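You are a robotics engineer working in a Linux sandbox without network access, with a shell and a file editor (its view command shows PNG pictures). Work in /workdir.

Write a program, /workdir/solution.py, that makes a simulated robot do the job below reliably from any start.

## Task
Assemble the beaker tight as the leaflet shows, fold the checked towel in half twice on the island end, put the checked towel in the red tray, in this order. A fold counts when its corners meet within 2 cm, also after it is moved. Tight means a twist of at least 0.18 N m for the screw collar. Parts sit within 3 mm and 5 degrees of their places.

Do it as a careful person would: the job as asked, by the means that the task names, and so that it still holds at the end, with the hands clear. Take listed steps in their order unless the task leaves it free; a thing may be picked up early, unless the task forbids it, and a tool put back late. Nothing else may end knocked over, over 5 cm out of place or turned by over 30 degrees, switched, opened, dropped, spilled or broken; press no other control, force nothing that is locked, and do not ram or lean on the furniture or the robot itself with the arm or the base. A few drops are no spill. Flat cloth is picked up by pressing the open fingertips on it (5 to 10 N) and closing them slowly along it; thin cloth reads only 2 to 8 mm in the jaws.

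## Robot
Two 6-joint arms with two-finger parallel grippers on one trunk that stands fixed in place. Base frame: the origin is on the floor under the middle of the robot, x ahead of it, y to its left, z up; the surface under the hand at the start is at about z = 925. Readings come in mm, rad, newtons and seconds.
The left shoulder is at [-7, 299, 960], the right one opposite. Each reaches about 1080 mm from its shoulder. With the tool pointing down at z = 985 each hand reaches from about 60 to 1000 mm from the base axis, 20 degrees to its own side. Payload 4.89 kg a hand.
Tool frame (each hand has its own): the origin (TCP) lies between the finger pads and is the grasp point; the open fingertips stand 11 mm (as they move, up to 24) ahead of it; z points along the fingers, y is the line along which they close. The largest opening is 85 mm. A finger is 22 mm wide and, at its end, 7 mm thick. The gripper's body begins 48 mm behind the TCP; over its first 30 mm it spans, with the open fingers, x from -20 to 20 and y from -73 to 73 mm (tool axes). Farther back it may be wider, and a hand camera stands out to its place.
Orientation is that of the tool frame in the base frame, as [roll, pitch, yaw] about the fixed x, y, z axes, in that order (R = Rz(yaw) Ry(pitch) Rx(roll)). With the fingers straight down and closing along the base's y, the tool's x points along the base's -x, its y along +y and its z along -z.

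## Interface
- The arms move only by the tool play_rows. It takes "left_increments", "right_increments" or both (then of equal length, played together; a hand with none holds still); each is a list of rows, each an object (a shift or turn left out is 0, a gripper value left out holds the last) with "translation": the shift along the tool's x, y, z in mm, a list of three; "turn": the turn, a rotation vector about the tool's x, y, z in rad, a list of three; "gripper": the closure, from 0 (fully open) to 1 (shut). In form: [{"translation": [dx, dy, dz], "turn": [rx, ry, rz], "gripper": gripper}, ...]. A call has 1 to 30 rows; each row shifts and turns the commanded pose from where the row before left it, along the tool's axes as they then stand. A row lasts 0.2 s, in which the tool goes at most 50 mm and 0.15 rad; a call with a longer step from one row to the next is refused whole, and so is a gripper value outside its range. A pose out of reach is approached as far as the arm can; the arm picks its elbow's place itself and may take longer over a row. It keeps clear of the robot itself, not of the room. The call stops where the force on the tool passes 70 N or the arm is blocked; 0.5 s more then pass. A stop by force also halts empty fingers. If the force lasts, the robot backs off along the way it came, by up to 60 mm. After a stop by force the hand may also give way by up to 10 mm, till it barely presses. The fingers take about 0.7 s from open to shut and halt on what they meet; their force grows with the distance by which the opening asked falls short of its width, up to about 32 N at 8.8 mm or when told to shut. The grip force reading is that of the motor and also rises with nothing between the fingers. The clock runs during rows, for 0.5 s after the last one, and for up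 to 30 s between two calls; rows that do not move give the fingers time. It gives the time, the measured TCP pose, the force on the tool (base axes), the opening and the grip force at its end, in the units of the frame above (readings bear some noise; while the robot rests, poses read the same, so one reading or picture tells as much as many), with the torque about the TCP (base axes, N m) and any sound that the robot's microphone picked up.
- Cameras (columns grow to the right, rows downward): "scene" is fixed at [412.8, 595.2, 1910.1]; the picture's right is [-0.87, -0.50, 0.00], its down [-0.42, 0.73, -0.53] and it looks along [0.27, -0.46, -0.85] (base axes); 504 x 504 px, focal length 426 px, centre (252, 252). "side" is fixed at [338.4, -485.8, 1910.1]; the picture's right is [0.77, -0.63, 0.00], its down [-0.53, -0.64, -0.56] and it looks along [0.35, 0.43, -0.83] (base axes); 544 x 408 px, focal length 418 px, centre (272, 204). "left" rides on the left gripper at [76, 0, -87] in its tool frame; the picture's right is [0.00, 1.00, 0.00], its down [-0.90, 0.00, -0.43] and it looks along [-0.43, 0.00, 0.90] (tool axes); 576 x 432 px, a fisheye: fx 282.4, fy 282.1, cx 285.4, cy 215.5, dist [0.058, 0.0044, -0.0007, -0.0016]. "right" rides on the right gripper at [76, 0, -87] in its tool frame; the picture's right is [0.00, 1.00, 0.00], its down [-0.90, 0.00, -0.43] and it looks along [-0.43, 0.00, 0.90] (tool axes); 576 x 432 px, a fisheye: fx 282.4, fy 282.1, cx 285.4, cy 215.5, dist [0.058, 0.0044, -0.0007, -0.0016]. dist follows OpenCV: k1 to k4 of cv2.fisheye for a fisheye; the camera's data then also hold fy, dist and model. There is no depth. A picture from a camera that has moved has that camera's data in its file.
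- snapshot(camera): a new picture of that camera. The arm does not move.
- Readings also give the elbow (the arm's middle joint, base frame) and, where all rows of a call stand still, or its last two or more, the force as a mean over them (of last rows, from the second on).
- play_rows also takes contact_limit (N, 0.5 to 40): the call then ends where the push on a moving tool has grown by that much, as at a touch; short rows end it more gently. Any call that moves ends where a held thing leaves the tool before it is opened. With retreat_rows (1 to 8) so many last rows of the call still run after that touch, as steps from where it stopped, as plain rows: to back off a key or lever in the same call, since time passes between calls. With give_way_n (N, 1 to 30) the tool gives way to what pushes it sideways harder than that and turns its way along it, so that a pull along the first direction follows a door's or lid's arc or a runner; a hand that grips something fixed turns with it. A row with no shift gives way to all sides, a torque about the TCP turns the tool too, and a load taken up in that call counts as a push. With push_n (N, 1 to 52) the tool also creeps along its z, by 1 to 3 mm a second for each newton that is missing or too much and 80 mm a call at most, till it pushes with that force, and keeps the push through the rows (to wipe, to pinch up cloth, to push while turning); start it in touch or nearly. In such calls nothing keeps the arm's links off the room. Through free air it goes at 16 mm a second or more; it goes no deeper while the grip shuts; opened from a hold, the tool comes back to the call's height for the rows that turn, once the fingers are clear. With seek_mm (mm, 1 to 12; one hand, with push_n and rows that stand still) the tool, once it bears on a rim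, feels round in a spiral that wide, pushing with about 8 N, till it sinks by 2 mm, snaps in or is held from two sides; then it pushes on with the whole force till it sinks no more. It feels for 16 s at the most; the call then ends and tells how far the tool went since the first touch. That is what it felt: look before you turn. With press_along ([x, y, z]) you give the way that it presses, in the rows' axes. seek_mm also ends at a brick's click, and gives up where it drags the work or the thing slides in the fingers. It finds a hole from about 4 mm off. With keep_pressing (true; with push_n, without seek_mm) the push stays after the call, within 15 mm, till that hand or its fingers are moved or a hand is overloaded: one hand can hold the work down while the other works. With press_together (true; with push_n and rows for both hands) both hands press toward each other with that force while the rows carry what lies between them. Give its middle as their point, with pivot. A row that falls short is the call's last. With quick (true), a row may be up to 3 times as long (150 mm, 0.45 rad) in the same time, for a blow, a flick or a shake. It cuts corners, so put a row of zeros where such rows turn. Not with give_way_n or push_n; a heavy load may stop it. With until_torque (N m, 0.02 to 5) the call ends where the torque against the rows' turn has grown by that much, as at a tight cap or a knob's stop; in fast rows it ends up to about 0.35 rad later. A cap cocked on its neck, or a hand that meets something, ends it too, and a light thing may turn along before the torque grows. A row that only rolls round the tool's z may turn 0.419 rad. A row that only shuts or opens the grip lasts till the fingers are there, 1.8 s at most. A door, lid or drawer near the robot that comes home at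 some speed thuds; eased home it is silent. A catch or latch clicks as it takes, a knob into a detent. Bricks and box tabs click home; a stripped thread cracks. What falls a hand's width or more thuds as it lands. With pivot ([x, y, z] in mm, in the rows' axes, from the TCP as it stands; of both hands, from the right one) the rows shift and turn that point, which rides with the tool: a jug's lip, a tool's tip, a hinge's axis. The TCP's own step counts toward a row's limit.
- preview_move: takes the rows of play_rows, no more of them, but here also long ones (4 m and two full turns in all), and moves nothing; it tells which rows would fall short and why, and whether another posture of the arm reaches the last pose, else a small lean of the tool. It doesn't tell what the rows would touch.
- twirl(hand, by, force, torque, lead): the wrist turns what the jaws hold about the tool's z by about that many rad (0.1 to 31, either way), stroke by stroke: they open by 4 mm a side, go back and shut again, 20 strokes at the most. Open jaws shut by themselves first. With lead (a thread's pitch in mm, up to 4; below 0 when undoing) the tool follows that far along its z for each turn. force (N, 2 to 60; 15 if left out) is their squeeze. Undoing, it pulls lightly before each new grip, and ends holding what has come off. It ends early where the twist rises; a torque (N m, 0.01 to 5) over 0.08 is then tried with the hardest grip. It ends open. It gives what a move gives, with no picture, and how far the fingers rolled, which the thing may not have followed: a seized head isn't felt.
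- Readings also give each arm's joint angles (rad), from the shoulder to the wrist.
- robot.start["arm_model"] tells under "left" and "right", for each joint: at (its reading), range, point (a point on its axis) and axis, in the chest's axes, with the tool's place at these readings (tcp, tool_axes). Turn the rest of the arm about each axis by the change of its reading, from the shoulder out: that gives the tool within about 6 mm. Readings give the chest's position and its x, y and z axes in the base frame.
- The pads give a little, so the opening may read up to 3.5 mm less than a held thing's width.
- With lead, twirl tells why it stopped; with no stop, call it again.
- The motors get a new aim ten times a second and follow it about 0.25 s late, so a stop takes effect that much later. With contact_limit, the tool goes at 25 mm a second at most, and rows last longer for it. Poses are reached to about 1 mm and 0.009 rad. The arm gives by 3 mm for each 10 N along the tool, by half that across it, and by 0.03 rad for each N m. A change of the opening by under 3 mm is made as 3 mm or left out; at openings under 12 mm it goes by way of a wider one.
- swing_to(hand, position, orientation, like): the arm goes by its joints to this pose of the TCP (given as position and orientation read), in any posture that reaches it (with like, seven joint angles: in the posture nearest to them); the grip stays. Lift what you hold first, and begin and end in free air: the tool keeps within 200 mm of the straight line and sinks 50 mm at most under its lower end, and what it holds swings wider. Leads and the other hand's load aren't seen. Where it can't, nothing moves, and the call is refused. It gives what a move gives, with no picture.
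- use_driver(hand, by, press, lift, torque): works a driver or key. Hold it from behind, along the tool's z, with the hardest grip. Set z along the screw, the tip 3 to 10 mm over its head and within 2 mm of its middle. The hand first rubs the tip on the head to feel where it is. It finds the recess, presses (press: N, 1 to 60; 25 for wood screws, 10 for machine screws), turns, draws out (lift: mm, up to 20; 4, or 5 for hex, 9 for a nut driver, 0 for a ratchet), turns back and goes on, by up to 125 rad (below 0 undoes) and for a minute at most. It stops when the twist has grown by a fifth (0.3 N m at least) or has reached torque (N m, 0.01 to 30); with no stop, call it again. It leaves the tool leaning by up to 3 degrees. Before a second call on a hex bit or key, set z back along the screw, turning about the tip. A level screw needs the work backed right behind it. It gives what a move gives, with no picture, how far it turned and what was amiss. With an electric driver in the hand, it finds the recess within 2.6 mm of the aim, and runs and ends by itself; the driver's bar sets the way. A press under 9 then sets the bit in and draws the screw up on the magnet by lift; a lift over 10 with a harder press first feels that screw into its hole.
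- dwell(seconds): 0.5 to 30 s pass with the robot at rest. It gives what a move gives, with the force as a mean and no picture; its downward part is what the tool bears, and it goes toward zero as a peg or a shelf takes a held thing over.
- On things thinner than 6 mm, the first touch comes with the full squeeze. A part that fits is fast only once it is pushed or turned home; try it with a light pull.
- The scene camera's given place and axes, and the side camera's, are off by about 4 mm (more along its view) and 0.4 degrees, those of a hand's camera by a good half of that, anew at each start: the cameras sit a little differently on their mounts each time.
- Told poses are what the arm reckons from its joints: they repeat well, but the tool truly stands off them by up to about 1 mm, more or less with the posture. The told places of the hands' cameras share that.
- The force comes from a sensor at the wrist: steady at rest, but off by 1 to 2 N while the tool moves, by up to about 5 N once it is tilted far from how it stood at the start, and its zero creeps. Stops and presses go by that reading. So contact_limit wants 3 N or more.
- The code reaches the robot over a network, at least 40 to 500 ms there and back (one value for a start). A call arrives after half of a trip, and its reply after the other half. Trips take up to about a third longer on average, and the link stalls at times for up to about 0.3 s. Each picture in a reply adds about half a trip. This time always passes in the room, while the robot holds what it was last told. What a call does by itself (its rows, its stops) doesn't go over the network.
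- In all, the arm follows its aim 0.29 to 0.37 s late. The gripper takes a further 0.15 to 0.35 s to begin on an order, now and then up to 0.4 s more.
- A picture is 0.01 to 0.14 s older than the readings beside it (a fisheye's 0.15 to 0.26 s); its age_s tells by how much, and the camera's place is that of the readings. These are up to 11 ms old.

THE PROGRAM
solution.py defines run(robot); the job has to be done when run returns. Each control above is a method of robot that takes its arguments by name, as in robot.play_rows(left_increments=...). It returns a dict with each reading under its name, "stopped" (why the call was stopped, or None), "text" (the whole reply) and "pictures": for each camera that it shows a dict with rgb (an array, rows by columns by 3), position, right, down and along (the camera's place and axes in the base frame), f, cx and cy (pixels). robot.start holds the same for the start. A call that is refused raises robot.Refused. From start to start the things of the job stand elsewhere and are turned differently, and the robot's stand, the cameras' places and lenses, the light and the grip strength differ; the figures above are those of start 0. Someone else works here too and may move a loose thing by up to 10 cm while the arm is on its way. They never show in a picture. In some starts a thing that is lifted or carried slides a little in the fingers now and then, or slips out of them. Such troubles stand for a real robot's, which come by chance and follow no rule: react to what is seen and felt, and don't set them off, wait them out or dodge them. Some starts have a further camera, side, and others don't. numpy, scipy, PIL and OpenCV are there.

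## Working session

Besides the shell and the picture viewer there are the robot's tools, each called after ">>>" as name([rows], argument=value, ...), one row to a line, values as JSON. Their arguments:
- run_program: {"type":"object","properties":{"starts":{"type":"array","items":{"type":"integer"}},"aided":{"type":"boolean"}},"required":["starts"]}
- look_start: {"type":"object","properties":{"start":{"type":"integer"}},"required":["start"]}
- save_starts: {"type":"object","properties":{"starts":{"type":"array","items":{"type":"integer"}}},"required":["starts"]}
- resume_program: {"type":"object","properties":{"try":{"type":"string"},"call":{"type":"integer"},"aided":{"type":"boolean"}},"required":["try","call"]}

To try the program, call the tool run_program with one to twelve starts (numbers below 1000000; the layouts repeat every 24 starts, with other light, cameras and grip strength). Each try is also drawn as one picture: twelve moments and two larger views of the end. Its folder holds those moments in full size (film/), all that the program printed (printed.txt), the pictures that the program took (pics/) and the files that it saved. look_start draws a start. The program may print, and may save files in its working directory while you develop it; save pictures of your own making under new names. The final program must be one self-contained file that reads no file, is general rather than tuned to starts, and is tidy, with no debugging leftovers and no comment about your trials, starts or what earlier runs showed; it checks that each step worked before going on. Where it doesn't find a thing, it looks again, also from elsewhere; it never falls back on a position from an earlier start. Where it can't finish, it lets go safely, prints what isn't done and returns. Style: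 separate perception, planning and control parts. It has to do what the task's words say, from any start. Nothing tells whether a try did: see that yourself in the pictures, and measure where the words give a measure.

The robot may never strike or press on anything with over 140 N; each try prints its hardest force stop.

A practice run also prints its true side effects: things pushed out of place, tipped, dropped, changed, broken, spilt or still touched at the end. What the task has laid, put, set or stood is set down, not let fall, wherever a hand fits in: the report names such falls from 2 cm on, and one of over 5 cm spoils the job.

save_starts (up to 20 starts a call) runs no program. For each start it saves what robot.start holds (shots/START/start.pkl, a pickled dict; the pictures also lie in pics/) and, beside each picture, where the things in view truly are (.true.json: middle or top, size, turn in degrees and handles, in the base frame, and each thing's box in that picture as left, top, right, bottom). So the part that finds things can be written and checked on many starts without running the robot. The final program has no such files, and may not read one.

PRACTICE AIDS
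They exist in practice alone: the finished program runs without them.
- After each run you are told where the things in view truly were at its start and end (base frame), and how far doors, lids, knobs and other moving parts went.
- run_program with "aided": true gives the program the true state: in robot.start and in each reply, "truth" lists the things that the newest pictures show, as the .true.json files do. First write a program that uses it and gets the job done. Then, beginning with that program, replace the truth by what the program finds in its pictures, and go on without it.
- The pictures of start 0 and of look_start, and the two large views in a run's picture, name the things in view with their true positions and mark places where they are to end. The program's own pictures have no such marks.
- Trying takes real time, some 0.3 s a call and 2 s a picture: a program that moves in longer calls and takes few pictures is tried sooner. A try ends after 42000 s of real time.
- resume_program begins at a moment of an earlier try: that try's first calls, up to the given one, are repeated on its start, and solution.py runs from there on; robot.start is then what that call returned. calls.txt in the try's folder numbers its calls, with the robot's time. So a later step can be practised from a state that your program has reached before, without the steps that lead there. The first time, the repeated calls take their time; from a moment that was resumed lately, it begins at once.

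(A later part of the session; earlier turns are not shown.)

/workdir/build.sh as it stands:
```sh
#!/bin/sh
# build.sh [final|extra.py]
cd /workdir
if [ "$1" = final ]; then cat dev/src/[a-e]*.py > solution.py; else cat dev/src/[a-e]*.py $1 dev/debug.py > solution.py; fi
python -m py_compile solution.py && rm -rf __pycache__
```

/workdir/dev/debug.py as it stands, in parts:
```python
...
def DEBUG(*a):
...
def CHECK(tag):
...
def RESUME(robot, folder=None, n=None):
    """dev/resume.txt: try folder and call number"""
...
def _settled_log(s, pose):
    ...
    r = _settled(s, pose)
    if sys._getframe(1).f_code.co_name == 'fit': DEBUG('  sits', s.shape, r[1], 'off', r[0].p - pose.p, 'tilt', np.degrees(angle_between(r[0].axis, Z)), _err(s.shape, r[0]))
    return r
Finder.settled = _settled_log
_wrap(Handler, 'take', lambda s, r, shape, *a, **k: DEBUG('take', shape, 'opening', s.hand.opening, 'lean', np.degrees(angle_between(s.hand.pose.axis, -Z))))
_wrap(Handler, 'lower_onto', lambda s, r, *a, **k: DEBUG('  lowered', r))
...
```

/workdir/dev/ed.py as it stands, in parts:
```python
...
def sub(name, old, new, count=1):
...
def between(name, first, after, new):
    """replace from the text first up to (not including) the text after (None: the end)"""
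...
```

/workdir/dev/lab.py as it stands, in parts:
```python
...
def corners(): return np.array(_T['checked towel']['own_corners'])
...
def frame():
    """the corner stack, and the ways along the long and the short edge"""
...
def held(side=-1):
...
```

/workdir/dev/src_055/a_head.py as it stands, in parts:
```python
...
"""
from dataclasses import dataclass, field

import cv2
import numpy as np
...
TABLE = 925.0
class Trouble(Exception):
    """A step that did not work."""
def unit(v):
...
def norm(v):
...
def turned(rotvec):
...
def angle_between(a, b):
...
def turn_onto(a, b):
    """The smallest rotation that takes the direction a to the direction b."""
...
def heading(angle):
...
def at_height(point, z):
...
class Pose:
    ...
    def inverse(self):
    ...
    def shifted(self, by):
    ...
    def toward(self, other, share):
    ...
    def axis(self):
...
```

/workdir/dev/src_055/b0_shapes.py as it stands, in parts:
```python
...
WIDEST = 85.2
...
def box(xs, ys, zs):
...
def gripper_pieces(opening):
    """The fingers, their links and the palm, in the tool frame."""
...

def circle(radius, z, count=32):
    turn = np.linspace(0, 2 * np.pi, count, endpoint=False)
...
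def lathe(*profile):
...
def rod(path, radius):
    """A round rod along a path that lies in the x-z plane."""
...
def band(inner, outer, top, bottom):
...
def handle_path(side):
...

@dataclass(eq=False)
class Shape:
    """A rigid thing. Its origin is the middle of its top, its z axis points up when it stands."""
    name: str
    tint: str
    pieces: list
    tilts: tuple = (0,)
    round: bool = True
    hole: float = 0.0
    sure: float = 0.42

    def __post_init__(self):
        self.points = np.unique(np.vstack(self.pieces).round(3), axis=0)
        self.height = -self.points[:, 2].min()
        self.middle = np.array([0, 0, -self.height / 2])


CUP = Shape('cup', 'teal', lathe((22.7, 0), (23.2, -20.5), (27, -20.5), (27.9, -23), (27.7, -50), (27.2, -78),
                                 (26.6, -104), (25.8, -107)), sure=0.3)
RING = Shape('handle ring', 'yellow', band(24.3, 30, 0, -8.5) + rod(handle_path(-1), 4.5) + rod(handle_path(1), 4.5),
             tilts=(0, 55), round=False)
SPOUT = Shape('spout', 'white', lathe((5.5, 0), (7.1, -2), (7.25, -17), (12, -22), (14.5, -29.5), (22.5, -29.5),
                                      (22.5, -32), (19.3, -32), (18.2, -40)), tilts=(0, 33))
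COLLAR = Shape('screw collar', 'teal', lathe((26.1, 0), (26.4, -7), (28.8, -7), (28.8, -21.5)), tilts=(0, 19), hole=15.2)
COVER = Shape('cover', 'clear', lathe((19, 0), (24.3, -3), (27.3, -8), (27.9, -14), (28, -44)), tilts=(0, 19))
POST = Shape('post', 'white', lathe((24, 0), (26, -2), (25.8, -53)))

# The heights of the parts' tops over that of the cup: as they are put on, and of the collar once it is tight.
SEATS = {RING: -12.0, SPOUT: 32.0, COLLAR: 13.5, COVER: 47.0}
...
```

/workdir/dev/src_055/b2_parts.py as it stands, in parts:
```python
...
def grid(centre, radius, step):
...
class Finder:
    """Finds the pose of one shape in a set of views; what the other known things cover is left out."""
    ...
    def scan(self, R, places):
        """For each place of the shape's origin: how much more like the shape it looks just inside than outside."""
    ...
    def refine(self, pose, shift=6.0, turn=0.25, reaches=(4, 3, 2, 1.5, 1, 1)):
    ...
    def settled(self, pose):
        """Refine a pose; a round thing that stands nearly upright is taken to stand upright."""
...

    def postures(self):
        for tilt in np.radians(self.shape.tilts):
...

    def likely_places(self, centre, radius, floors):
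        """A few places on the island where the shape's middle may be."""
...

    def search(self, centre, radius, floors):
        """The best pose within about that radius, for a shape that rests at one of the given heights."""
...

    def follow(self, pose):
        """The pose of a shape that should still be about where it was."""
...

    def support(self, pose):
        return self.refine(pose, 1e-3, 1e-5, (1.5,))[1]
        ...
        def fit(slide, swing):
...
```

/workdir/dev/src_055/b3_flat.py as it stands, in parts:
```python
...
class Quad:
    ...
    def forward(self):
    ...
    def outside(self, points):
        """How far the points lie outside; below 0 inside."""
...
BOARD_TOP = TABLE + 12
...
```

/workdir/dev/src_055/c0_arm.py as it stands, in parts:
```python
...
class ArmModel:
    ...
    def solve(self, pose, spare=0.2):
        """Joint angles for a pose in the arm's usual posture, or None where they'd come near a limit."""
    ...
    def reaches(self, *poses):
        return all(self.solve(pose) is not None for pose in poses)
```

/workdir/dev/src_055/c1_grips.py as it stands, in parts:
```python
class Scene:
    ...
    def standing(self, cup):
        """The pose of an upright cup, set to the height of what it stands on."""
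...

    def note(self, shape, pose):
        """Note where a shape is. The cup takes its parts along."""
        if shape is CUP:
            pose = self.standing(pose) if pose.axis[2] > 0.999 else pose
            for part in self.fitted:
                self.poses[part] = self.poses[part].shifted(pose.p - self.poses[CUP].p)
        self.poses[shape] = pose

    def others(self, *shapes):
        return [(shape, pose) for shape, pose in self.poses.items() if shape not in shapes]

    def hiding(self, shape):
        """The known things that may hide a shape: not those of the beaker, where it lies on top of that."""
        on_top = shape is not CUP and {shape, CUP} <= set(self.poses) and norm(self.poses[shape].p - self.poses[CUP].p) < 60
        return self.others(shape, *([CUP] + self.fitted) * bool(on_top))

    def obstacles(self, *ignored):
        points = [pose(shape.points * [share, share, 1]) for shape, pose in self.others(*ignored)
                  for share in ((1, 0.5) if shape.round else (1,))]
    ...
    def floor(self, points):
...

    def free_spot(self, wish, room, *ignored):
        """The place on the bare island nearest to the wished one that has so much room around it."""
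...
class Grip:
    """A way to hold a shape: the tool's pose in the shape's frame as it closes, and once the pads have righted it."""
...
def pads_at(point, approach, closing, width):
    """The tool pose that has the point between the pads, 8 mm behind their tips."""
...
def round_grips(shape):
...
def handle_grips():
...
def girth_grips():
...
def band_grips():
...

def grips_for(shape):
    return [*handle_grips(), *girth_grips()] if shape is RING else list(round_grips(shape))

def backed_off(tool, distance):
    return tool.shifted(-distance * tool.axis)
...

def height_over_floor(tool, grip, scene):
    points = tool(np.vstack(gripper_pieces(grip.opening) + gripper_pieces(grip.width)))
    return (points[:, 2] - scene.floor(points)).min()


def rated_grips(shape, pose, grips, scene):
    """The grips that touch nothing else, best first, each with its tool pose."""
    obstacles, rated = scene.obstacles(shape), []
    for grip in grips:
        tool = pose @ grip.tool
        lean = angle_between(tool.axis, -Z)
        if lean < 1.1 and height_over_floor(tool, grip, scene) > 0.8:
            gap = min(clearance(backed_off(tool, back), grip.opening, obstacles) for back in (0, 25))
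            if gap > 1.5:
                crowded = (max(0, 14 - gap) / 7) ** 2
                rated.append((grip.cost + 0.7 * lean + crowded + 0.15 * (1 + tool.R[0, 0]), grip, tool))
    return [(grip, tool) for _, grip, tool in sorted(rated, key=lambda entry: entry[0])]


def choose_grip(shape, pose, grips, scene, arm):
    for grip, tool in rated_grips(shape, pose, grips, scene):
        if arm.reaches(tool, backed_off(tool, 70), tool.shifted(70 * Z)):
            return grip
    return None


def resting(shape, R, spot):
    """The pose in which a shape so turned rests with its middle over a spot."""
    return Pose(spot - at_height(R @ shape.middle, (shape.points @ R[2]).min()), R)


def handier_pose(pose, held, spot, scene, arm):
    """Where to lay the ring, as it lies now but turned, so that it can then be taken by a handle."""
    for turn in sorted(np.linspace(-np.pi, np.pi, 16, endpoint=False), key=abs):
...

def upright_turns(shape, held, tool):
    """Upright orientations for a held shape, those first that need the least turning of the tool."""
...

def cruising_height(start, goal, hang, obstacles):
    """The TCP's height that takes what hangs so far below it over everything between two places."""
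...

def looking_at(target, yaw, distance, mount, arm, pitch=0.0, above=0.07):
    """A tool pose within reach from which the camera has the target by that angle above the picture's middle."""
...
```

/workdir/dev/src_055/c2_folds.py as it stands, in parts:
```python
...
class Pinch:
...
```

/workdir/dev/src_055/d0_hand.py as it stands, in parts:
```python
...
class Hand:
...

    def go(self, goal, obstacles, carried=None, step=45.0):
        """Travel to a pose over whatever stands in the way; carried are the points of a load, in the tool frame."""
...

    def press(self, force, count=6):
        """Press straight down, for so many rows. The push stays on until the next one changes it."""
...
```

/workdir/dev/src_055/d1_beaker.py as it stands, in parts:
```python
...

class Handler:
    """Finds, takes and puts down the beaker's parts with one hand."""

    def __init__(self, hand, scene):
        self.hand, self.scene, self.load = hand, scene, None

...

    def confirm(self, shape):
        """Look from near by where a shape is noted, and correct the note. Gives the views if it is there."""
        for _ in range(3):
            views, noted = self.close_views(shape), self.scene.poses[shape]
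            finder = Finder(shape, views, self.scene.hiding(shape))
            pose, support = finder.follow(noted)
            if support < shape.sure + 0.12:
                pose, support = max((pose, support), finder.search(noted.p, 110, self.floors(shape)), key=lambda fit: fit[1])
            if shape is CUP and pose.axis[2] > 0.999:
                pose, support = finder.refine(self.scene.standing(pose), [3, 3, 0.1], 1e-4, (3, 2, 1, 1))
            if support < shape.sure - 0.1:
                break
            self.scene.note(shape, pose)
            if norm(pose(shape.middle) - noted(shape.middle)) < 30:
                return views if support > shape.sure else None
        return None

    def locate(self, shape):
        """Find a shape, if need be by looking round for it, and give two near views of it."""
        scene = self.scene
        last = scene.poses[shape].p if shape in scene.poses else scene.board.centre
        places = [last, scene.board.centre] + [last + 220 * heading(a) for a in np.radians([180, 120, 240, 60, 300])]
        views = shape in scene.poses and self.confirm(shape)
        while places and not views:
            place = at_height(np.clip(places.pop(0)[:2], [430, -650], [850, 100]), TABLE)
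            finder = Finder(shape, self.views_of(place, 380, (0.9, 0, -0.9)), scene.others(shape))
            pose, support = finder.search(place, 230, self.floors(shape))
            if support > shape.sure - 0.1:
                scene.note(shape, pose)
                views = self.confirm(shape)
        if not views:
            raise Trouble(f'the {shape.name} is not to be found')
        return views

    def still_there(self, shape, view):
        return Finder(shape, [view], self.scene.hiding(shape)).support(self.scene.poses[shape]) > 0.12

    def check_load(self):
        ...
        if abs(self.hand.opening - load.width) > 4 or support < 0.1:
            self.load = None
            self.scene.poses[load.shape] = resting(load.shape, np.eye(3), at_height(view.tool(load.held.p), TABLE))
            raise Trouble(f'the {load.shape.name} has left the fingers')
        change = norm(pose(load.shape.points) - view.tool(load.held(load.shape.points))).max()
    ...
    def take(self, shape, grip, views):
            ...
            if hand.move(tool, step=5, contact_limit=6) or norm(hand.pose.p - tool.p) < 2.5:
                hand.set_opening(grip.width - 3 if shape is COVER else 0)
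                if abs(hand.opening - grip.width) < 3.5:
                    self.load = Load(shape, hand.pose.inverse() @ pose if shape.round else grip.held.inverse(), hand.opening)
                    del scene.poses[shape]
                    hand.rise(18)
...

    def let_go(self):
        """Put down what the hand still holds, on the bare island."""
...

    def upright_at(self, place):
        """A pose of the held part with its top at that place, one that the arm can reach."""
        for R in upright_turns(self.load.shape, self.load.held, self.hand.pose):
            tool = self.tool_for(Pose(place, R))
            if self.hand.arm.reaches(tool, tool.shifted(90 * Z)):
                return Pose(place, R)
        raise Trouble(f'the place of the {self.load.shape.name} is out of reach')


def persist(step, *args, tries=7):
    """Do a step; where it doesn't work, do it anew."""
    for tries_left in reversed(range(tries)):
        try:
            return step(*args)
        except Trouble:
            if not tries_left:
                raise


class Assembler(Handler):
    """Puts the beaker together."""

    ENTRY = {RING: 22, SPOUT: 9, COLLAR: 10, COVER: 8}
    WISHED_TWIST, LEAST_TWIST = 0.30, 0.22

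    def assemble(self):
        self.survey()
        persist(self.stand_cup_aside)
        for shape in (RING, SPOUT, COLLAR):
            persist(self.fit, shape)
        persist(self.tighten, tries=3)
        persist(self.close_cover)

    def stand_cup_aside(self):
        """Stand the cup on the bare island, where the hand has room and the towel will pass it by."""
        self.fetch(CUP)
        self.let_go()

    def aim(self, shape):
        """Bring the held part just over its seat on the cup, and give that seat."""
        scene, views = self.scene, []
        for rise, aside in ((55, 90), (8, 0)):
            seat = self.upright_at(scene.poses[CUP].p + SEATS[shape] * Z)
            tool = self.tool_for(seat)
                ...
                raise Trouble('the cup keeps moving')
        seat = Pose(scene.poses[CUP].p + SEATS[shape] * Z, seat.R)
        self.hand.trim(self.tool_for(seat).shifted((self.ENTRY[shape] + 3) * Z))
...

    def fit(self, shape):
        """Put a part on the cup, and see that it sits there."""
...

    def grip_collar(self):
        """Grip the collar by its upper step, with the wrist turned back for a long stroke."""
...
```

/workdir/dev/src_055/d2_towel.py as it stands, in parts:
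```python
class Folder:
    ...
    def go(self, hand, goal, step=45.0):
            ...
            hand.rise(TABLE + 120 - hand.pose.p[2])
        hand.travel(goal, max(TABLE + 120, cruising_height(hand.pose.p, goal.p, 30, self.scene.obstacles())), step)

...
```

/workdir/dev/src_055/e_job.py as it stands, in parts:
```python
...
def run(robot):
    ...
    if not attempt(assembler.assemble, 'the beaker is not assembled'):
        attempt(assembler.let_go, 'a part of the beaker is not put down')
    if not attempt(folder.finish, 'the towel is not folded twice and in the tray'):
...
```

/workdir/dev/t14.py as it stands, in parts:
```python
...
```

```bash
cd /workdir && cat > /tmp/e1.py <<'E'
exec(open('/workdir/dev/ed.py').read())
sub('a_', "from dataclasses import dataclass, field\n", "from dataclasses import dataclass, field\nfrom itertools import product\n")
sub('b0', '''def circle(radius''', '''def hand_points(*openings):
    """Points that span the gripper at these openings, with its wrist and its camera."""
    return np.vstack([box([-42, 100], [-42, 42], [-160, -62]), *(np.vstack(gripper_pieces(one)) for one in openings)])


def circle(radius''')
between('b0', '@dataclass(eq=False)\nclass Shape', '    def __post_init__', '''@dataclass(eq=False)
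class Shape:
    """A rigid thing. Its origin is the middle of its top, its z axis points up when it stands.

    tilts are those at which it stands or leans, toppled those at which it may lie after a fall (degrees).
    sure is the share of its outline that pictures have to confirm.
    """
    name: str
    tint: str
    pieces: list
    tilts: tuple = (0,)
    toppled: tuple = ()
    round: bool = True
    hole: float = 0.0
    sure: float = 0.42

''')
between('b0', "CUP = Shape(", "POST = Shape(", '''CUP = Shape('cup', 'teal', lathe((22.7, 0), (23.2, -20.5), (27, -20.5), (27.9, -23), (27.7, -50), (27.2, -78),
                                 (26.6, -104), (25.8, -107)), toppled=(89,), sure=0.3)
RING = Shape('handle ring', 'yellow', band(24.3, 30, 0, -8.5) + rod(handle_path(-1), 4.5) + rod(handle_path(1), 4.5),
             tilts=(0, 55), toppled=(180,), round=False)
SPOUT = Shape('spout', 'white', lathe((5.5, 0), (7.1, -2), (7.25, -17), (12, -22), (14.5, -29.5), (22.5, -29.5),
                                      (22.5, -32), (19.3, -32), (18.2, -40)), tilts=(0, 33), toppled=(62, 119))
COLLAR = Shape('screw collar', 'teal', lathe((26.1, 0), (26.4, -7), (28.8, -7), (28.8, -21.5)),
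               tilts=(0, 19), toppled=(90, 180), hole=15.2)
COVER = Shape('cover', 'clear', lathe((19, 0), (24.3, -3), (27.3, -8), (27.9, -14), (28, -44)),
              tilts=(0, 19), toppled=(90, 180))
''')
between('b2', "    def postures(self):", "    def likely_places", '''    def postures(self, tilts):
        for tilt in np.radians(tilts):
            level = abs(np.sin(tilt)) < 0.01
            if self.shape.round:
                turns = np.linspace(0, 2 * np.pi, 1 if level else 8 if tilt < 1 else 24, endpoint=False)
            else:
                turns = np.arange(0, np.pi if level else 2 * np.pi, np.pi / 14)
            yield from (turned(turn * Z) @ turned(tilt * X) for turn in turns)

''')
between('b2', "    def search(self", "    def follow(self", '''    def guess(self, R, spot, floors):
        """The best pose near a spot for the shape so turned, with its score."""
        lift = -(self.shape.points @ R[2]).min() * Z - at_height(R @ self.shape.middle, 0)
        around = (12, 3) if self.shape.round and R[2, 2] > 0.7 else (28, 4)
        places = np.vstack([grid(at_height(spot, floor) + lift, *around) for floor in floors])
        scores = self.scan(R, places)
        return Pose(places[scores.argmax()], R), scores.max()

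    def search(self, centre, radius, floors, toppled=False):
        """The best pose within about that radius, for a shape that rests at one of the given heights."""
        spots, fits = self.likely_places(centre, radius, floors), []
        for tilts in [self.shape.tilts] + [[tilt] for tilt in self.shape.toppled if toppled]:
            guesses = [self.guess(R, spot, floors) for spot in spots for R in self.postures(tilts)]
            fits += [self.settled(pose) for pose, _ in sorted(guesses, key=lambda guess: -guess[1])[:4]]
        return max(fits, key=lambda fit: fit[1], default=(None, 0.0))

''')
sub('c0', '''        return all(self.solve(pose) is not None for pose in poses)''',
'''        """Whether the arm can take these poses with its wrist clear of the island."""
        return all(joints is not None and self.forward(joints)[1][2:, 2].min() > TABLE + 72 for joints in map(self.solve, poses))''')
between('c1', "def grips_for(shape)", "def backed_off", '''WAISTS = {CUP: (55.5, 0, -50), RING: (9, 56.5, -34), SPOUT: (14.5, 0, -9), COLLAR: (58, 0, -16), COVER: (56, 0, -29)}


def waist_grips(shape, pose):
    """Grips on a toppled shape that close level, so that the hand can tip it back about the line of closing."""
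    width, aside, z = WAISTS[shape]
    if not shape.round:
        lines = [pose.R[:, 0]]
    elif abs(pose.axis[2]) < 0.97:
        lines = [unit(np.cross(Z, pose.axis))]
    else:
        lines = [heading(turn) for turn in np.arange(0, np.pi, 0.4)]
    for x, line, sign, slant, deeper in product({aside, -aside}, lines, (1, -1), np.arange(-1.2, 1.25, 0.1), (5, 0)):
        approach = turned(slant * line) @ unit(line[2] * line - Z)
        tool = pose.inverse() @ pads_at(pose([x, 0, z]) + deeper * approach, approach, sign * line, width)
        yield Grip(tool, tool, width, width + 22, 0.3 * (deeper == 0))


def grips_for(shape):
    return [*handle_grips(), *girth_grips()] if shape is RING else list(round_grips(shape))


''')
between('c1', "def height_over_floor", "def resting(", '''def height_over_floor(tool, grip, scene):
    points = tool(hand_points(grip.opening, grip.width))
    return (points[:, 2] - scene.floor(points)).min()


def lean_of(tool):
    return angle_between(tool.axis, -Z)


def grip_cost(grip, tool, scene, obstacles, most_lean=1.1):
    """How awkward a grip is with the tool in that pose; infinite where the hand would touch something."""
    if lean_of(tool) > most_lean or height_over_floor(tool, grip, scene) < 0.8:
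        return np.inf
    gap = min(clearance(backed_off(tool, back), grip.opening, obstacles) for back in (0, 25))
    crowded = (max(0, 14 - gap) / 7) ** 2 if gap > 1.5 else np.inf
    return grip.cost + 0.7 * lean_of(tool) + crowded + 0.15 * (1 + tool.R[0, 0])


def cheapest_first(options, cost):
    return [option for price, option in sorted(((cost(one), one) for one in options), key=lambda pair: pair[0]) if price < np.inf]


def workable(tool, arm):
    return arm.reaches(tool, backed_off(tool, 70), tool.shifted(70 * Z))


def choose_grip(shape, pose, grips, scene, arm):
    obstacles = scene.obstacles(shape)
    grips = cheapest_first(grips, lambda grip: grip_cost(grip, pose @ grip.tool, scene, obstacles))
    return next((grip for grip in grips if workable(pose @ grip.tool, arm)), None)


''')
between('c1', "def handier_pose(", "def upright_turns", '''def turning(shape, pose, spot, scene, arm):
    """A grip on the ring's band, and a pose to lay it down in, turned so that it can then be taken by a handle."""
    grip = choose_grip(shape, pose, band_grips(), scene, arm)
    for turn in sorted(np.linspace(-np.pi, np.pi, 16, endpoint=False), key=abs) if grip else []:
        new = resting(shape, turned(turn * Z) @ pose.R, spot)
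        if workable(new @ grip.tool, arm) and choose_grip(shape, new, grips_for(shape), scene, arm):
            return grip, new
    return None


def righting(shape, pose, spot, scene, arm):
    """A grip on a toppled shape, and a pose to put it down in that is as nearly upright as the hand can make it."""
    obstacles, options = scene.obstacles(shape), []
    for grip in waist_grips(shape, pose):
        tool = pose @ grip.tool
        cost = grip_cost(grip, tool, scene, obstacles, 1.25)
        for turn in np.arange(-2.4, 2.45, 0.1) if cost < np.inf else []:
            new = resting(shape, turned(turn * tool.R[:, 1]) @ pose.R, spot)
            tilt, leans = angle_between(new.axis, Z), np.array([lean_of(tool), lean_of(new @ grip.tool)])
            if tilt < min(1.6, angle_between(pose.axis, Z) - 0.5) and leans[1] < 1.25:
                options.append((cost + 5 * tilt + leans @ leans, grip, new))
    for _, grip, new in cheapest_first(options, lambda option: option[0]):
        if height_over_floor(new @ grip.tool, grip, scene) > 3 and workable(pose @ grip.tool, arm):
            for turn in sorted(np.linspace(-np.pi, np.pi, 12, endpoint=False), key=abs):
                laid = resting(shape, turned(turn * Z) @ new.R, spot)
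                if grip_cost(grip, laid @ grip.tool, scene, obstacles, 1.25) < 3 and workable(laid @ grip.tool, arm):
                    return grip, laid
    return None


''')
between('c1', "def cruising_height(", "def looking_at", '''def cruising_height(start, goal, body, obstacles):
    """The TCP's height that takes a body, given as points in the tool frame, over all that lies between two poses."""
    spanned = np.vstack([body @ start.toward(goal, share).R.T for share in np.linspace(0, 1, 5)])
    way, offsets = (goal.p - start.p)[:2], obstacles[:, :2] - start.p[:2]
    aside = norm(offsets - np.outer(np.clip(offsets @ way / (way @ way + 1e-9), 0, 1), way))
    return obstacles[aside < norm(spanned[:, :2]).max() + 15, 2].max(initial=BOARD_TOP) + 18 - spanned[:, 2].min()


''')
between('d0', "    def go(self", "    def press(", '''    def go(self, goal, obstacles, carried=None, step=45.0, least=0.0):
        """Travel to a pose over whatever stands in the way; carried are the points of a load, in the tool frame."""
        bodies = [hand_points(self.opening)] + ([] if carried is None else [carried])
        self.travel(goal, max(least, *(cruising_height(self.pose, goal, body, obstacles) for body in bodies)), step)

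''')
sub('d2', "hand.travel(goal, max(TABLE + 120, cruising_height(hand.pose.p, goal.p, 30, self.scene.obstacles())), step)", "hand.go(goal, self.scene.obstacles(), step=step, least=TABLE + 120)")
E
python /tmp/e1.py && python dev/t14.py > /tmp/new.txt; mv dev/src dev/src_new; cp -r dev/src_055 dev/src; python dev/t14.py > /tmp/old.txt; rm -r dev/src; mv dev/src_new dev/src; diff /tmp/old.txt /tmp/new.txt; cat /tmp/new.txt | cut -c1-120
```

```text
020_start1 [ 884.29 -336.42  997.12] (9, 24, np.float64(0.0), np.float64(0.0), np.float64(14.9))
020_start12 [ 800.3  -207.36  967.75] (9, 24, np.float64(0.4), np.float64(59.0), np.float64(23.2))
020_start2 [ 823.77 -272.74  984.78] (9, 24, np.float64(0.0), np.float64(7.0), np.float64(19.1))
020_start7 [ 909.92 -286.93  966.9 ] (9, 24, np.float64(1.25), np.float64(53.0), np.float64(15.4))
054_start10 [ 911.87 -354.24  982.54] (9, 24, np.float64(0.0), np.float64(7.0), np.float64(10.3))
054_start11 [ 876.03 -289.64  988.32] (9, 24, np.float64(0.0), np.float64(1.0), np.float64(53.1))
054_start13 [ 876.43 -203.49  981.89] (9, 24, np.float64(0.0), np.float64(7.0), np.float64(16.6))
054_start3 [ 937.99 -304.61  983.  ] (60, 80, np.float64(3.1), np.float64(15.0), np.float64(25.5))
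054_start4 [ 888.98 -361.62  980.28] (9, 24, np.float64(0.5), np.float64(7.0), np.float64(29.6))
054_start5 [ 906.47 -477.64  987.09] (60, 80, np.float64(2.8), np.float64(4.0), np.float64(11.8))
054_start6 [ 861.88 -330.29  980.54] (9, 24, np.float64(0.0), np.float64(7.0), np.float64(20.1))
054_start8 [ 898.6  -166.34  954.37] None
```

```bash
cd /workdir && cat > /tmp/e2.py <<'E'
exec(open('/workdir/dev/ed.py').read())
between('b2', "    def follow(self", "    def support(self", '''    def follow(self, pose, rises=(0,)):
        """The pose of a shape that should still be about where it was, or higher by one of the rises."""
        layers = [grid(pose.p + rise * Z, 8, 2) for rise in rises]
        fits = [self.settled(Pose(places[self.scan(pose.R, places).argmax()], pose.R)) for places in layers]
        return max(fits, key=lambda fit: fit[1])

''')
between('c1', "    def note(self", "    def others(self", '''    def note(self, shape, pose):
        """Note where a shape is. The cup takes its parts along, as long as it stands."""
        if shape is CUP:
            if pose.axis[2] > 0.999:
                pose = self.standing(pose)
            else:
                self.fitted.clear()
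            for part in self.fitted:
                self.poses[part] = self.poses[part].shifted(pose.p - self.poses[CUP].p)
        self.poses[shape] = pose

    def seat(self, shape, R):
        return Pose(self.poses[CUP].p + SEATS[shape] * Z, R)

    def on_cup(self, shape):
        return shape in SEATS and {shape, CUP} <= set(self.poses) and norm(self.poses[shape].p - self.seat(shape, None).p) < 35

''')
between('c1', "    def hiding(self", "    def obstacles(self", '''    def hiding(self, shape):
        """The known things that may hide a shape: not those of the beaker, where it lies on top of that."""
        return self.others(shape, *([CUP] + self.fitted) * self.on_cup(shape))

''')
between('c1', "    def free_spot(self", "@dataclass\nclass Grip", '''    def free_spot(self, room, *ignored):
        """A place on the bare island with so much room around it, if possible before the board's right corner."""
        wish = at_height(self.board.corners[0] - 110 * X - 10 * Y, TABLE)
        spots, obstacles = grid(wish, 240, 15), self.obstacles(*ignored)[:, :2]
        spots = spots[(spots[:, 0] > wish[0] - 20) & (spots[:, 1] > wish[1] - 125)]
        gaps = np.minimum(norm(spots[:, None, :2] - obstacles).min(axis=1), self.board.outside(spots) + 30)
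        return spots[np.argmin(norm(spots - wish) + 10 * np.maximum(room - gaps, 0))]


''')
between('c1', "def turning(", "def righting(", '''def restings(shape, R, spot):
    """Such poses all round the upright, the least turned ones first."""
    turns = sorted(np.linspace(-np.pi, np.pi, 16, endpoint=False), key=abs)
    return [resting(shape, turned(turn * Z) @ R, spot) for turn in turns]


def turning(shape, pose, spot, scene, arm):
    """A grip on the ring's band, and a pose to lay it down in, turned so that it can then be taken by a handle."""
    grip = shape is RING and choose_grip(shape, pose, band_grips(), scene, arm)
    for new in restings(shape, pose.R, spot) if grip else []:
        if workable(new @ grip.tool, arm) and choose_grip(shape, new, grips_for(shape), scene, arm):
            return grip, new
    return None


''')
sub('c1', '''            for turn in sorted(np.linspace(-np.pi, np.pi, 12, endpoint=False), key=abs):
                laid = resting(shape, turned(turn * Z) @ new.R, spot)
''', '''            for laid in restings(shape, new.R, spot):
''')
between('d1', "    def confirm(self", "    def still_there", '''    def confirm(self, shape):
        """Look from near by where a shape is noted, and correct the note. Gives the views if it is there."""
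        scene = self.scene
        for _ in range(3):
            views, noted = self.close_views(shape), scene.poses[shape]
            finder = Finder(shape, views, scene.hiding(shape))
            pose, support = finder.follow(noted, (0, 10, 20) if scene.on_cup(shape) else (0,))
            if support < shape.sure + 0.12:
                found = Finder(shape, views, scene.others(shape)).search(noted.p, 110, self.floors(shape), True)
                pose, support = max((pose, support), found, key=lambda fit: fit[1])
            if shape is CUP and pose.axis[2] > 0.999:
                pose, support = finder.refine(scene.standing(pose), [3, 3, 0.1], 1e-4, (3, 2, 1, 1))
            if support < shape.sure - 0.1:
                break
            scene.note(shape, pose)
            if norm(pose(shape.middle) - noted(shape.middle)) < 30:
                return views if support > shape.sure else None
        return None

    def locate(self, shape):
        """Find a shape, if need be by looking round for it, and give two near views of it."""
        scene = self.scene
        last = scene.poses[shape].p if shape in scene.poses else scene.board.centre
        places = [last, scene.board.centre] + [last + 260 * heading(a) for a in np.radians([90, -90, 180, 45, -45])]
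        views = shape in scene.poses and self.confirm(shape)
        while places and not views:
            place = at_height(np.clip(places.pop(0)[:2], [430, -650], [850, 100]), TABLE)
            finder = Finder(shape, self.views_of(place, 380, (0.9, 0, -0.9)), scene.others(shape))
            pose, support = finder.search(place, 230, self.floors(shape), True)
            if support > shape.sure - 0.1:
                scene.note(shape, pose)
                views = self.confirm(shape)
        if not views:
            raise Trouble(f'the {shape.name} is not to be found')
        return views

''')
sub('d1', '''            self.load = None
            self.scene.poses[load.shape] = resting(load.shape, np.eye(3), at_height(view.tool(load.held.p), TABLE))
            raise Trouble(f'the {load.shape.name} has left the fingers')''', '''            self.abandon()
            raise Trouble(f'the {load.shape.name} has slipped')''')
between('d1', "    def let_go(self)", "    def upright_at", '''    def abandon(self):
        """Set down whatever may still hang in the fingers, however low, and note where to look for it."""
        hand, load, scene = self.hand, self.load, self.scene
        if not load:
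            return
        shape, pose = load.shape, hand.pose @ load.held
        target = resting(shape, pose.R, at_height(pose.p, TABLE))
        if shape is not CUP and norm((pose.p - scene.poses[CUP].p)[:2]) < 25:
            target = scene.seat(shape, pose.R)
        try:
            if hand.opening > 3:
                load.held = hand.pose.inverse() @ pose.shifted(-self.LONGEST_SLIDE * Z)
                target = self.within_reach(restings(shape, pose.R, scene.free_spot(120)))
                self.go(self.tool_for(target), 20)
                self.lower_onto(target, self.LONGEST_SLIDE + 3)
                self.release()
        finally:
            self.load, scene.poses[shape] = None, target

    def fetch(self, shape):
        """Have a part in the hand, held so that it can be fitted. One that lies awkwardly is first laid anew."""
        arm, scene = self.hand.arm, self.scene
        if self.load and self.load.shape is shape:
            return self.check_load()
        self.abandon()
        for _ in range(4):
            views = self.locate(shape)
            pose, spot = scene.poses[shape], scene.free_spot(130, shape)
            grip = choose_grip(shape, pose, grips_for(shape), scene, arm)
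            if grip:
                return self.take(shape, grip, views)
            plan = turning(shape, pose, spot, scene, arm) or righting(shape, pose, spot, scene, arm)
            if not plan:
                break
            try:
                self.take(shape, plan[0], views)
                self.put_down(plan[1])
            finally:
                self.abandon()
        raise Trouble(f'the {shape.name} cannot be taken as it lies')

    def within_reach(self, targets):
        """The first of these poses that the arm can bring the held part to."""
        for target in targets:
            if self.hand.arm.reaches(self.tool_for(target), self.tool_for(target).shifted(90 * Z)):
                return target
        raise Trouble(f'the place of the {self.load.shape.name} is out of reach')

''')
between('d1', "    def upright_at", "    def aim(self", '''    def upright_at(self, place):
        """A pose of the held part with its top at that place."""
        return self.within_reach(Pose(place, R) for R in upright_turns(self.load.shape, self.load.held, self.hand.pose))


class Assembler(Handler):
    """Puts the beaker together."""

    ENTRY = {RING: 22, SPOUT: 9, COLLAR: 10, COVER: 8}
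    WISHED_TWIST, LEAST_TWIST = 0.30, 0.22

    def __init__(self, hand, scene):
        super().__init__(hand, scene)
        self.cup_aside = self.tight = False

    def assemble(self):
        """Work through the leaflet; after a mishap, go on from where things then stand."""
        self.survey()
        for tries_left in reversed(range(16)):
            try:
                return self.carry_on()
            except Trouble:
                if not tries_left:
                    raise

    def carry_on(self):
        if not self.cup_aside or self.scene.poses[CUP].axis[2] < 0.999:
            self.stand_cup_aside()
        for shape in (RING, SPOUT, COLLAR):
            if shape not in self.scene.fitted:
                self.fit(shape)
        if not self.tight:
            self.tighten()
            self.tight = True
        self.close_cover()

    def stand_cup_aside(self):
        """Stand the cup on the bare island, where the hand has room and the towel will pass it by."""
        self.cup_aside = False
        self.fetch(CUP)
        self.put_down(self.upright_at(self.scene.free_spot(110) + CUP.height * Z))
        self.cup_aside = True

''')
sub('d1', '''    """Finds, takes and puts down the beaker's parts with one hand."""
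''', '''    """Finds, takes and puts down the beaker's parts with one hand."""

    LONGEST_SLIDE = 45.0
''')
sub('d1', "seat = self.upright_at(scene.poses[CUP].p + SEATS[shape] * Z)", "seat = self.upright_at(scene.seat(shape, None).p)")
sub('d1', "seat = Pose(scene.poses[CUP].p + SEATS[shape] * Z, seat.R)", "seat = scene.seat(shape, seat.R)")
between('d1', "    def fit(self", "    def grip_collar", '''    def sits(self, shape):
        """Look whether a part that is supposed to be on the cup sits in its place there."""
        scene = self.scene
        if not scene.on_cup(shape):
            return False
        views = self.locate(CUP)
        seat = scene.seat(shape, scene.poses[shape].R)
        pose, support = Finder(shape, views).settled(seat)
        if support < 0.25 or norm(pose.p - seat.p) > 4.5 or angle_between(pose.axis, Z) > 0.1:
            return False
        scene.poses[shape] = Pose(seat.p, pose.R)
        return True

    def fit(self, shape):
        """Put a part on the cup, and see that it sits there."""
        if not self.sits(shape):
            self.put_on(shape)
            if not self.sits(shape):
                raise Trouble(f'the {shape.name} does not sit in its place')
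        self.scene.fitted.append(shape)

''')
sub('e_', "attempt(assembler.let_go,", "attempt(assembler.abandon,")
sub('dev/debug.py', "== 'fit': DEBUG('  sits'", "== 'sits': DEBUG('  sits'")
sub('dev/debug.py', "'lean', np.degrees(angle_between(s.hand.pose.axis, -Z))))", "'lean', np.degrees(angle_between(s.hand.pose.axis, -Z)), 'Fz', s.hand.read('ft_force')[2]))\n_wrap(Handler, 'release', lambda s, r: DEBUG('  released; Fz', s.hand.read('ft_force')[2]))\n_wrap(Handler, 'fetch', lambda *a: None)\n_wrap(Handler, 'put_down', lambda s, r, t: DEBUG('put down', t))")
E
python /tmp/e2.py && ./build.sh dev/xb.py && python dev/t14.py | head -3
```

```text
020_start1 [ 884.29 -336.42  997.12] (9, 24, np.float64(0.0), np.float64(0.0), np.float64(14.9))
020_start12 [ 800.3  -207.36  967.75] (9, 24, np.float64(0.4), np.float64(59.0), np.float64(23.2))
020_start2 [ 823.77 -272.74  984.78] (9, 24, np.float64(0.0), np.float64(7.0), np.float64(19.1))
```

```bash
cd /workdir && grep -h "take cover" runs/05*/log.txt runs/020*/log.txt | awk '{print $6}' | tr '\n' ' '; echo; grep -h "held cover" runs/055*/log.txt | cut -c1-130 | head -24; grep -n "CHECK" runs/055_start11/log.txt runs/055_start5/log.txt | cut -c1-90
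```

```text
55.20 55.10 55.20 55.70 57.10 55.20 54.90 55.20 54.80 55.10 
 265  463.8   held cover 0.59 moved [-0.2  0.7 -0.8] [ 0.  -0.8 -0. ] err [-1.4 -0.1  0.4] truetilt 20
 267  464.8   held cover 0.60 moved [-0.3  0.7 -0.8] [ 0.  -0.8 -0. ] err [-1.4 -0.1  0.4] truetilt 20
 270  469.6   held cover 0.56 moved [ 0.   0.4 -1.4] [ 0.  -0.3  0. ] err [-1.4 -0.7  1.1] truetilt 2
 273  473.6   held cover 0.75 moved [ 0.   0.8 -1.7] [-0.   0.4  0. ] err [-1.2 -0.4  1.4] truetilt 2
 246  456.9   held cover 0.79 moved [ 0.  -0.2  0.8] [ 0.   0.3 -0. ] err [-0.7 -0.4  1.2] truetilt 0
 248  458.2   held cover 0.81 moved [ 0.  -0.2  0.9] [ 0.   0.4 -0. ] err [-0.7  0.6  1.2] truetilt 0
 251  463.3   held cover 0.67 moved [ 0.  -0.1  0.7] [ 0.   0.2 -0. ] err [-0.5 -0.4  1.7] truetilt 0
 254  467.1   held cover 0.73 moved [ 0.1 -0.3  0. ] [ 0.   2.5 -0. ] err [-0.8 -0.2  1.5] truetilt 0
 267  499.7   held cover 0.76 moved [ 0.  -0.2 -0.2] [-0.   0.5  0. ] err [ 0.4 -1.   0.9] truetilt 0
 269  501.0   held cover 0.78 moved [ 0.  -0.2 -0.2] [-0.   0.9  0. ] err [ 0.4 -1.   0.9] truetilt 0
 272  506.8   held cover 0.66 moved [ 0.  -0.2 -0.2] [ 0. -0.  0.] err [ 0.2 -0.3  0.4] truetilt 0
 275  510.5   held cover 0.62 moved [ 0.1 -0.2 -1.1] [ 0.   2.9 -0. ] err [0.4 0.2 0.7] truetilt 0
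 283  521.2   held cover 0.75 moved [ 1.  0. -1.] [-0.   6.4 -0. ] err [-0.9 -0.5  1.7] truetilt 6
 319  586.5   held cover 0.73 moved [ 0.1 -0.4  0.1] [0.  2.3 0. ] err [-0.6  0.1  2.2] truetilt 0
 321  587.9   held cover 0.74 moved [ 0.1 -0.5  0.1] [0.  2.1 0. ] err [-0.6  0.1  2.1] truetilt 0
 324  591.6   held cover 0.71 moved [ 0.1 -0.4  0.1] [ 0.   1.6 -0. ] err [-0.7 -0.6  1.7] truetilt 0
 327  595.3   held cover 0.74 moved [ 0.1 -0.5  0.1] [ 0.   2.2 -0. ] err [-0.8 -0.8  2. ] truetilt 0
 260  492.5   held cover 0.74 moved [-0.1  0.4  3.9] [-0.  -2.9 -0. ] err [ 0.2 -0.5 -2.7] truetilt 0
 262  493.8   held cover 0.77 moved [-0.   0.1  0.1] [-0.  -0.6 -0. ] err [ 0.2 -0.4 -2.8] truetilt 0
 265  499.8   held cover 0.70 moved [-0.   0.2  0.2] [-0.  -1.5 -0. ] err [ 0.  -0.6 -2.7] truetilt 3
 268  503.6   held cover 0.71 moved [ 0.   0.1 -0.6] [-0.   0.2 -0. ] err [ 0.   0.1 -2.4] truetilt 3
runs/055_start11/log.txt:7:  17   26.6 == CHECK survey 
runs/055_start11/log.txt:14:  45   80.1 == CHECK stand_cup_aside 
runs/055_start11/log.txt:29:  95  164.9 == CHECK fit handle ring
runs/055_start11/log.txt:42: 132  228.4 == CHECK fit spout
runs/055_start11/log.txt:54: 170  294.6 == CHECK fit screw collar
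runs/055_start11/log.txt:71: 227  428.1 == CHECK tighten 
runs/055_start11/log.txt:84: 271  495.4 == CHECK close_cover 
runs/055_start5/log.txt:7:  17   27.2 == CHECK survey 
runs/055_start5/log.txt:14:  45   80.0 == CHECK stand_cup_aside 
runs/055_start5/log.txt:26:  83  146.7 == CHECK fit handle ring
runs/055_start5/log.txt:43: 139  239.7 == CHECK fit spout
runs/055_start5/log.txt:57: 189  323.6 == CHECK fit screw collar
runs/055_start5/log.txt:67: 240  458.8 == CHECK tighten 
runs/055_start5/log.txt:80: 287  535.1 == CHECK close_cover 
```

```bash
cd /workdir && cat > /tmp/e3.py <<'E'
exec(open('/workdir/dev/ed.py').read())
sub('c1', "def seat(self, shape, R):", "def seat(self, shape, R=np.eye(3)):")
sub('c1', "self.seat(shape, None)", "self.seat(shape)")
sub('d1', "scene.seat(shape, None)", "scene.seat(shape)")
between('d1', "@dataclass\nclass Load", "class Handler", '''@dataclass
class Load:
    """A part between the fingers: its pose in the tool frame, the opening that it reads, and the one asked for."""
    shape: Shape
    held: Pose
    width: float
    asked: float


''')
sub('d1', '''                hand.set_opening(grip.width - 3 if shape is COVER else 0)
                if abs(hand.opening - grip.width) < 3.5:
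                    self.load = Load(shape, hand.pose.inverse() @ pose if shape.round else grip.held.inverse(), hand.opening)
''', '''                asked = grip.width - 3 if shape is COVER else 0
                hand.set_opening(asked)
                if max(asked + 1, grip.width - 3.5) < hand.opening < grip.width + 3.5:
                    held = hand.pose.inverse() @ pose if shape.round else grip.held.inverse()
                    self.load = Load(shape, held, hand.opening, asked)
''')
sub('d1', "            if hand.opening > 3:\n", "            if hand.opening > load.asked + 1:\n")
E
python /tmp/e3.py
cat > dev/x6.py <<'E'

def run(robot):
    """free-form beaker trials; pops 'folder call code' from dev/queue.txt"""
    import fcntl
    with open('/workdir/dev/queue.txt', 'r+') as f:
        fcntl.flock(f, fcntl.LOCK_EX)
        lines = f.read().splitlines(); line = lines[0]
        f.seek(0); f.truncate(); f.write('\n'.join(lines[1:]) + '\n')
    folder, n, code = line.split(None, 2)
    rig, scene = RESUME(robot, folder, n)
    DEBUG(line)
    G = globals(); G.update(rig=rig, scene=scene, job=Assembler(rig.right, scene))
    exec(open('/workdir/dev/lab2.py').read(), G)
    exec(code, G)
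E
cat > dev/lab2.py <<'E'
hand = rig.right
def retry(f, *a, n=4):
    for k in range(n):
        try: return f(*a)
        except Trouble as e:
            DEBUG('  retry:', e)
            if k == n - 1: raise
def topple(shape, tilt, height, spot=(520, -400), about=None):
    """practice only: let a part fall at that tilt from that height of its lowest point"""
    retry(job.fetch, shape)
    pose = hand.pose @ job.load.held
    axis = hand.pose.R[:, 1] if about is None else pose.R @ about
    up = turn_onto(pose.axis, Z)
    options = [t.shifted(height * Z) for s in (1, -1) for t in restings(shape, turned(s * np.radians(tilt) * (up @ axis)) @ up @ pose.R, at_height(spot, TABLE))]
    options = [t for t in options if (job.tool_for(t)(hand_points(60))[:, 2].min() > TABLE + 12)]
    t = job.within_reach(options)
    hand.rise(100)
    hand.travel(job.tool_for(t), max(1150, job.tool_for(t).p[2]), 25)
    hand.set_opening(0 if 0 else WIDEST); hand.play([STILL] * 6); hand.rise(60)
    job.load = None; scene.poses[shape] = resting(shape, np.eye(3), at_height(spot, TABLE))
    CHECK('toppled ' + shape.name)
def trial(shape, tilt, height, spot=(520, -400), about=None):
    home = scene.poses[shape]
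    topple(shape, tilt, height, spot, about)
    retry(job.fetch, shape)
    DEBUG('RECOVERED', shape)
    job.put_down(job.upright_at(home.p)); CHECK('home')
E
cat > dev/queue.txt <<'E'
055_start11 17 trial(CUP,75,25); trial(SPOUT,85,40); trial(COVER,85,30); trial(COLLAR,120,200)
E
./build.sh dev/x6.py
```

```text
(no output)
```

>>> resume_program(try="055_start11", call=17, aided=true)

```text
start 11: the program ran to its end; ended at 218 s after 103 calls; force stops 0; side effects: none; picture: runs/056_start11/film.png
truly, at the start (base frame, mm): beaker cup middle [709.0, -280.0, 990.0], turned -162.0 degrees; handle ring middle [875.0, -290.0, 964.0], turned 109.0 degrees; spout middle [801.0, -417.0, 957.0], turned -172.0 degrees; screw collar middle [609.0, -366.0, 948.0], turned -18.0 degrees; spout cover middle [612.0, -276.0, 959.0], turned -163.0 degrees; checked towel middle [716.0, 29.0, 926.0], its own corners [[569.0, 235.0, 926.0], [564.0, -176.0, 926.0], [863.0, -180.0, 926.0], [867.0, 232.0, 926.0]], 99% lying open; island end top [690.0, -113.0, 925.0], turned -90.0 degrees; tray top [682.0, 350.0, 929.0], turned -86.0 degrees
truly, at the end (base frame, mm): beaker cup middle [709.0, -281.0, 990.0], turned 163.0 degrees; handle ring middle [898.0, -276.0, 941.0], turned 109.0 degrees; spout middle [801.0, -417.0, 957.0], turned -172.0 degrees; screw collar middle [609.0, -366.0, 948.0], turned -18.0 degrees; spout cover middle [612.0, -276.0, 959.0], turned -163.0 degrees; checked towel middle [716.0, 29.0, 926.0], its own corners [[569.0, 235.0, 926.0], [564.0, -176.0, 926.0], [863.0, -180.0, 926.0], [867.0, 232.0, 926.0]], 99% lying open; island end top [690.0, -113.0, 925.0], turned -90.0 degrees; tray top [682.0, 350.0,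 929.0], turned -86.0 degrees; drying board middle [739.0, -344.0, 957.0], turned -90.0 degrees; orange t-shirt middle [711.0, -589.0, 955.0], its own corners (two of the hem, then the upper outer ends) [[679.0, -600.0, 934.0], [705.0, -607.0, 926.0], [769.0, -675.0, 926.0], [684.0, -489.0, 927.0]], the middle of its top edge [755.0, -572.0, 927.0], 21% lying open; red tray middle [682.0, 350.0, 942.0], turned -86.0 degrees
TypeError: can't multiply sequence by non-int of type 'numpy.bool'
```

```bash
cd /workdir && cat > lg.sh <<'E'
#!/bin/sh
grep -v "^ *File\|^    [a-zA-Z^~]\|Traceback\|^ *[\^~]*$" /workdir/runs/$1*/log.txt | cut -c1-${2:-150}
E
chmod +x lg.sh; ./lg.sh 056; tail -12 runs/056*/log.txt | cut -c1-150
```

```text
  17   26.8 055_start11 17 trial(CUP,75,25); trial(SPOUT,85,40); trial(COVER,85,30); trial(COLLAR,120,200)
  23   37.8   follow cup [ 709.2 -280.3 1043.2] tilt 0 0.54 err [ 0.2 -0.3 -0.3] truetilt 0
  28   46.1   support cup 0.43 err [ 0.  -0.3 -0.1] truetilt 0
  36   57.7   held cup 0.22 moved [ 0.  -0.3  2.4] [-0.  -0.4  0. ] err [ 0.3  0.3 -3.2] truetilt 0
  36   57.7 take cup opening 54.70 lean 0.17 Fz -0.50
  37   57.7   !! stopped in row 7 (right hand): the held thing left the tool; the commanded pose is now the
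  41   71.3 == CHECK toppled cup
  47   83.8   follow cup [ 512. -408. 1032.] tilt 0 0.00 err [-191.  -238.    25.5] truetilt 90
  47   83.8   search cup [ 615.  -246.5  953.2] tilt 90 0.09 err [-39.4 -54.3  -0. ] truetilt 90
  56   99.4   search cup [ 710.4 -114.3  945.3] tilt 94 0.55 err [ 2.4  2.6 -3.6] truetilt 90
  63  115.3   follow cup [ 705.  -115.9  947.6] tilt 94 0.64 err [-0.2  0.8 -1.6] truetilt 90
  68  126.6   support cup 0.61 err [-0.1  0.4 -1.6] truetilt 90
  76  138.3   held cup 0.39 moved [ 0.5 -0.6 -0.9] [ 0.   0.6 -0. ] err [ 0.4  0.2 -0.6] truetilt 89
  76  138.3 take cup opening 54.10 lean 32.09 Fz 0.30
  80  149.7   held cup 0.43 moved [-0.8 -0.5 -0.5] [ 0.   1.2 -0. ] err [0.  2.1 1.3] truetilt 0
  84  155.8   lowered -0.39
  86  159.2   released; Fz 0.30
  86  159.2 put down [ 474.1 -457.8 1033. ] tilt 2
  92  172.1   follow cup [ 474.2 -462.3 1031.5] tilt 0 0.67 err [ 0.2 -0.3  0. ] truetilt 0
  97  180.1   support cup 0.64 err [ 0.2 -0.4 -0.1] truetilt 0
 105  191.5   held cup 0.49 moved [-0.   0.  -0.7] [0.  0.8 0. ] err [0.  0.1 0.1] truetilt 0
 105  191.5 take cup opening 54.50 lean 0.12 Fz -0.70
 105  191.5 RECOVERED cup
 108  197.4   held cup 0.26 moved [-0.   0.1 -0.7] [-0.   0.9  0. ] err [ 0.4 -0.2  0.1] truetilt 0
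 112  203.6   lowered -0.75
 114  206.9   released; Fz 0.00
 114  206.9 put down [ 709.2 -280.2 1044. ] tilt 0
 114  206.9 == CHECK home
 120  217.5 CRASH
TypeError: can't multiply sequence by non-int of type 'numpy.bool'
 120  217.5 end; real s 192.67
    views = self.locate(shape)
  File "solution.py", line 1376, in locate
    views = shape in scene.poses and self.confirm(shape)
                                     ~~~~~~~~~~~~^^^^^^^
  File "solution.py", line 1357, in confirm
    finder = Finder(shape, views, scene.hiding(shape))
                                  ~~~~~~~~~~~~^^^^^^^
  File "solution.py", line 799, in hiding
    return self.others(shape, *([CUP] + self.fitted) * self.on_cup(shape))
                               ~~~~~~~~~~~~~~~~~~~~~~^~~~~~~~~~~~~~~~~~~~
TypeError: can't multiply sequence by non-int of type 'numpy.bool'
 120  217.5 end; real s 192.67
```

```bash
cd /workdir && cat > /tmp/e4.py <<'E'
exec(open('/workdir/dev/ed.py').read())
sub('c1', "return self.others(shape, *([CUP] + self.fitted) * self.on_cup(shape))", "return self.others(shape, CUP, *self.fitted) if self.on_cup(shape) else self.others(shape)")
E
python /tmp/e4.py
cat > dev/queue.txt <<'E'
056_start11 114 trial(SPOUT,85,40); trial(COVER,85,30); trial(COLLAR,120,200)
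E
./build.sh dev/x6.py
```

```text
(no output)
```

>>> resume_program(try="056_start11", call=114, aided=true)

```text
start 11: the program ran to its end; ended at 525 s after 173 calls; force stops 0; side effects: none; picture: runs/057_start11/film.png
truly, at the start (base frame, mm): beaker cup middle [709.0, -280.0, 990.0], turned -162.0 degrees; handle ring middle [875.0, -290.0, 964.0], turned 109.0 degrees; spout middle [801.0, -417.0, 957.0], turned -172.0 degrees; screw collar middle [609.0, -366.0, 948.0], turned -18.0 degrees; spout cover middle [612.0, -276.0, 959.0], turned -163.0 degrees; checked towel middle [716.0, 29.0, 926.0], its own corners [[569.0, 235.0, 926.0], [564.0, -176.0, 926.0], [863.0, -180.0, 926.0], [867.0, 232.0, 926.0]], 99% lying open; island end top [690.0, -113.0, 925.0], turned -90.0 degrees; tray top [682.0, 350.0, 929.0], turned -86.0 degrees
truly, at the end (base frame, mm): beaker cup middle [520.0, -319.0, 953.0], turned 88.0 degrees; handle ring middle [900.0, -278.0, 941.0], turned 107.0 degrees; spout middle [801.0, -417.0, 957.0], turned -171.0 degrees; screw collar middle [614.0, -525.0, 940.0], turned -28.0 degrees; spout cover middle [612.0, -277.0, 959.0], turned -15.0 degrees; checked towel middle [716.0, 29.0, 926.0], its own corners [[569.0, 235.0, 926.0], [564.0, -176.0, 926.0], [863.0, -180.0, 926.0], [867.0, 232.0, 926.0]], 99% lying open; island end top [690.0, -113.0, 925.0], turned -90.0 degrees; tray top [682.0, 350.0, 929.0], turned -86.0 degrees; orange t-shirt middle [705.0, -589.0, 951.0], its own corners (two of the hem, then the upper outer ends) [[679.0, -602.0, 930.0], [705.0, -607.0, 926.0], [769.0, -675.0, 926.0], [684.0, -489.0, 926.0]], the middle of its top edge [754.0, -572.0, 927.0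], 22% lying open; drying board middle [739.0, -343.0, 957.0], turned -90.0 degrees; red tray middle [682.0, 350.0, 942.0], turned -86.0 degrees
<run_path>.Trouble: the screw collar cannot be taken as it lies
```

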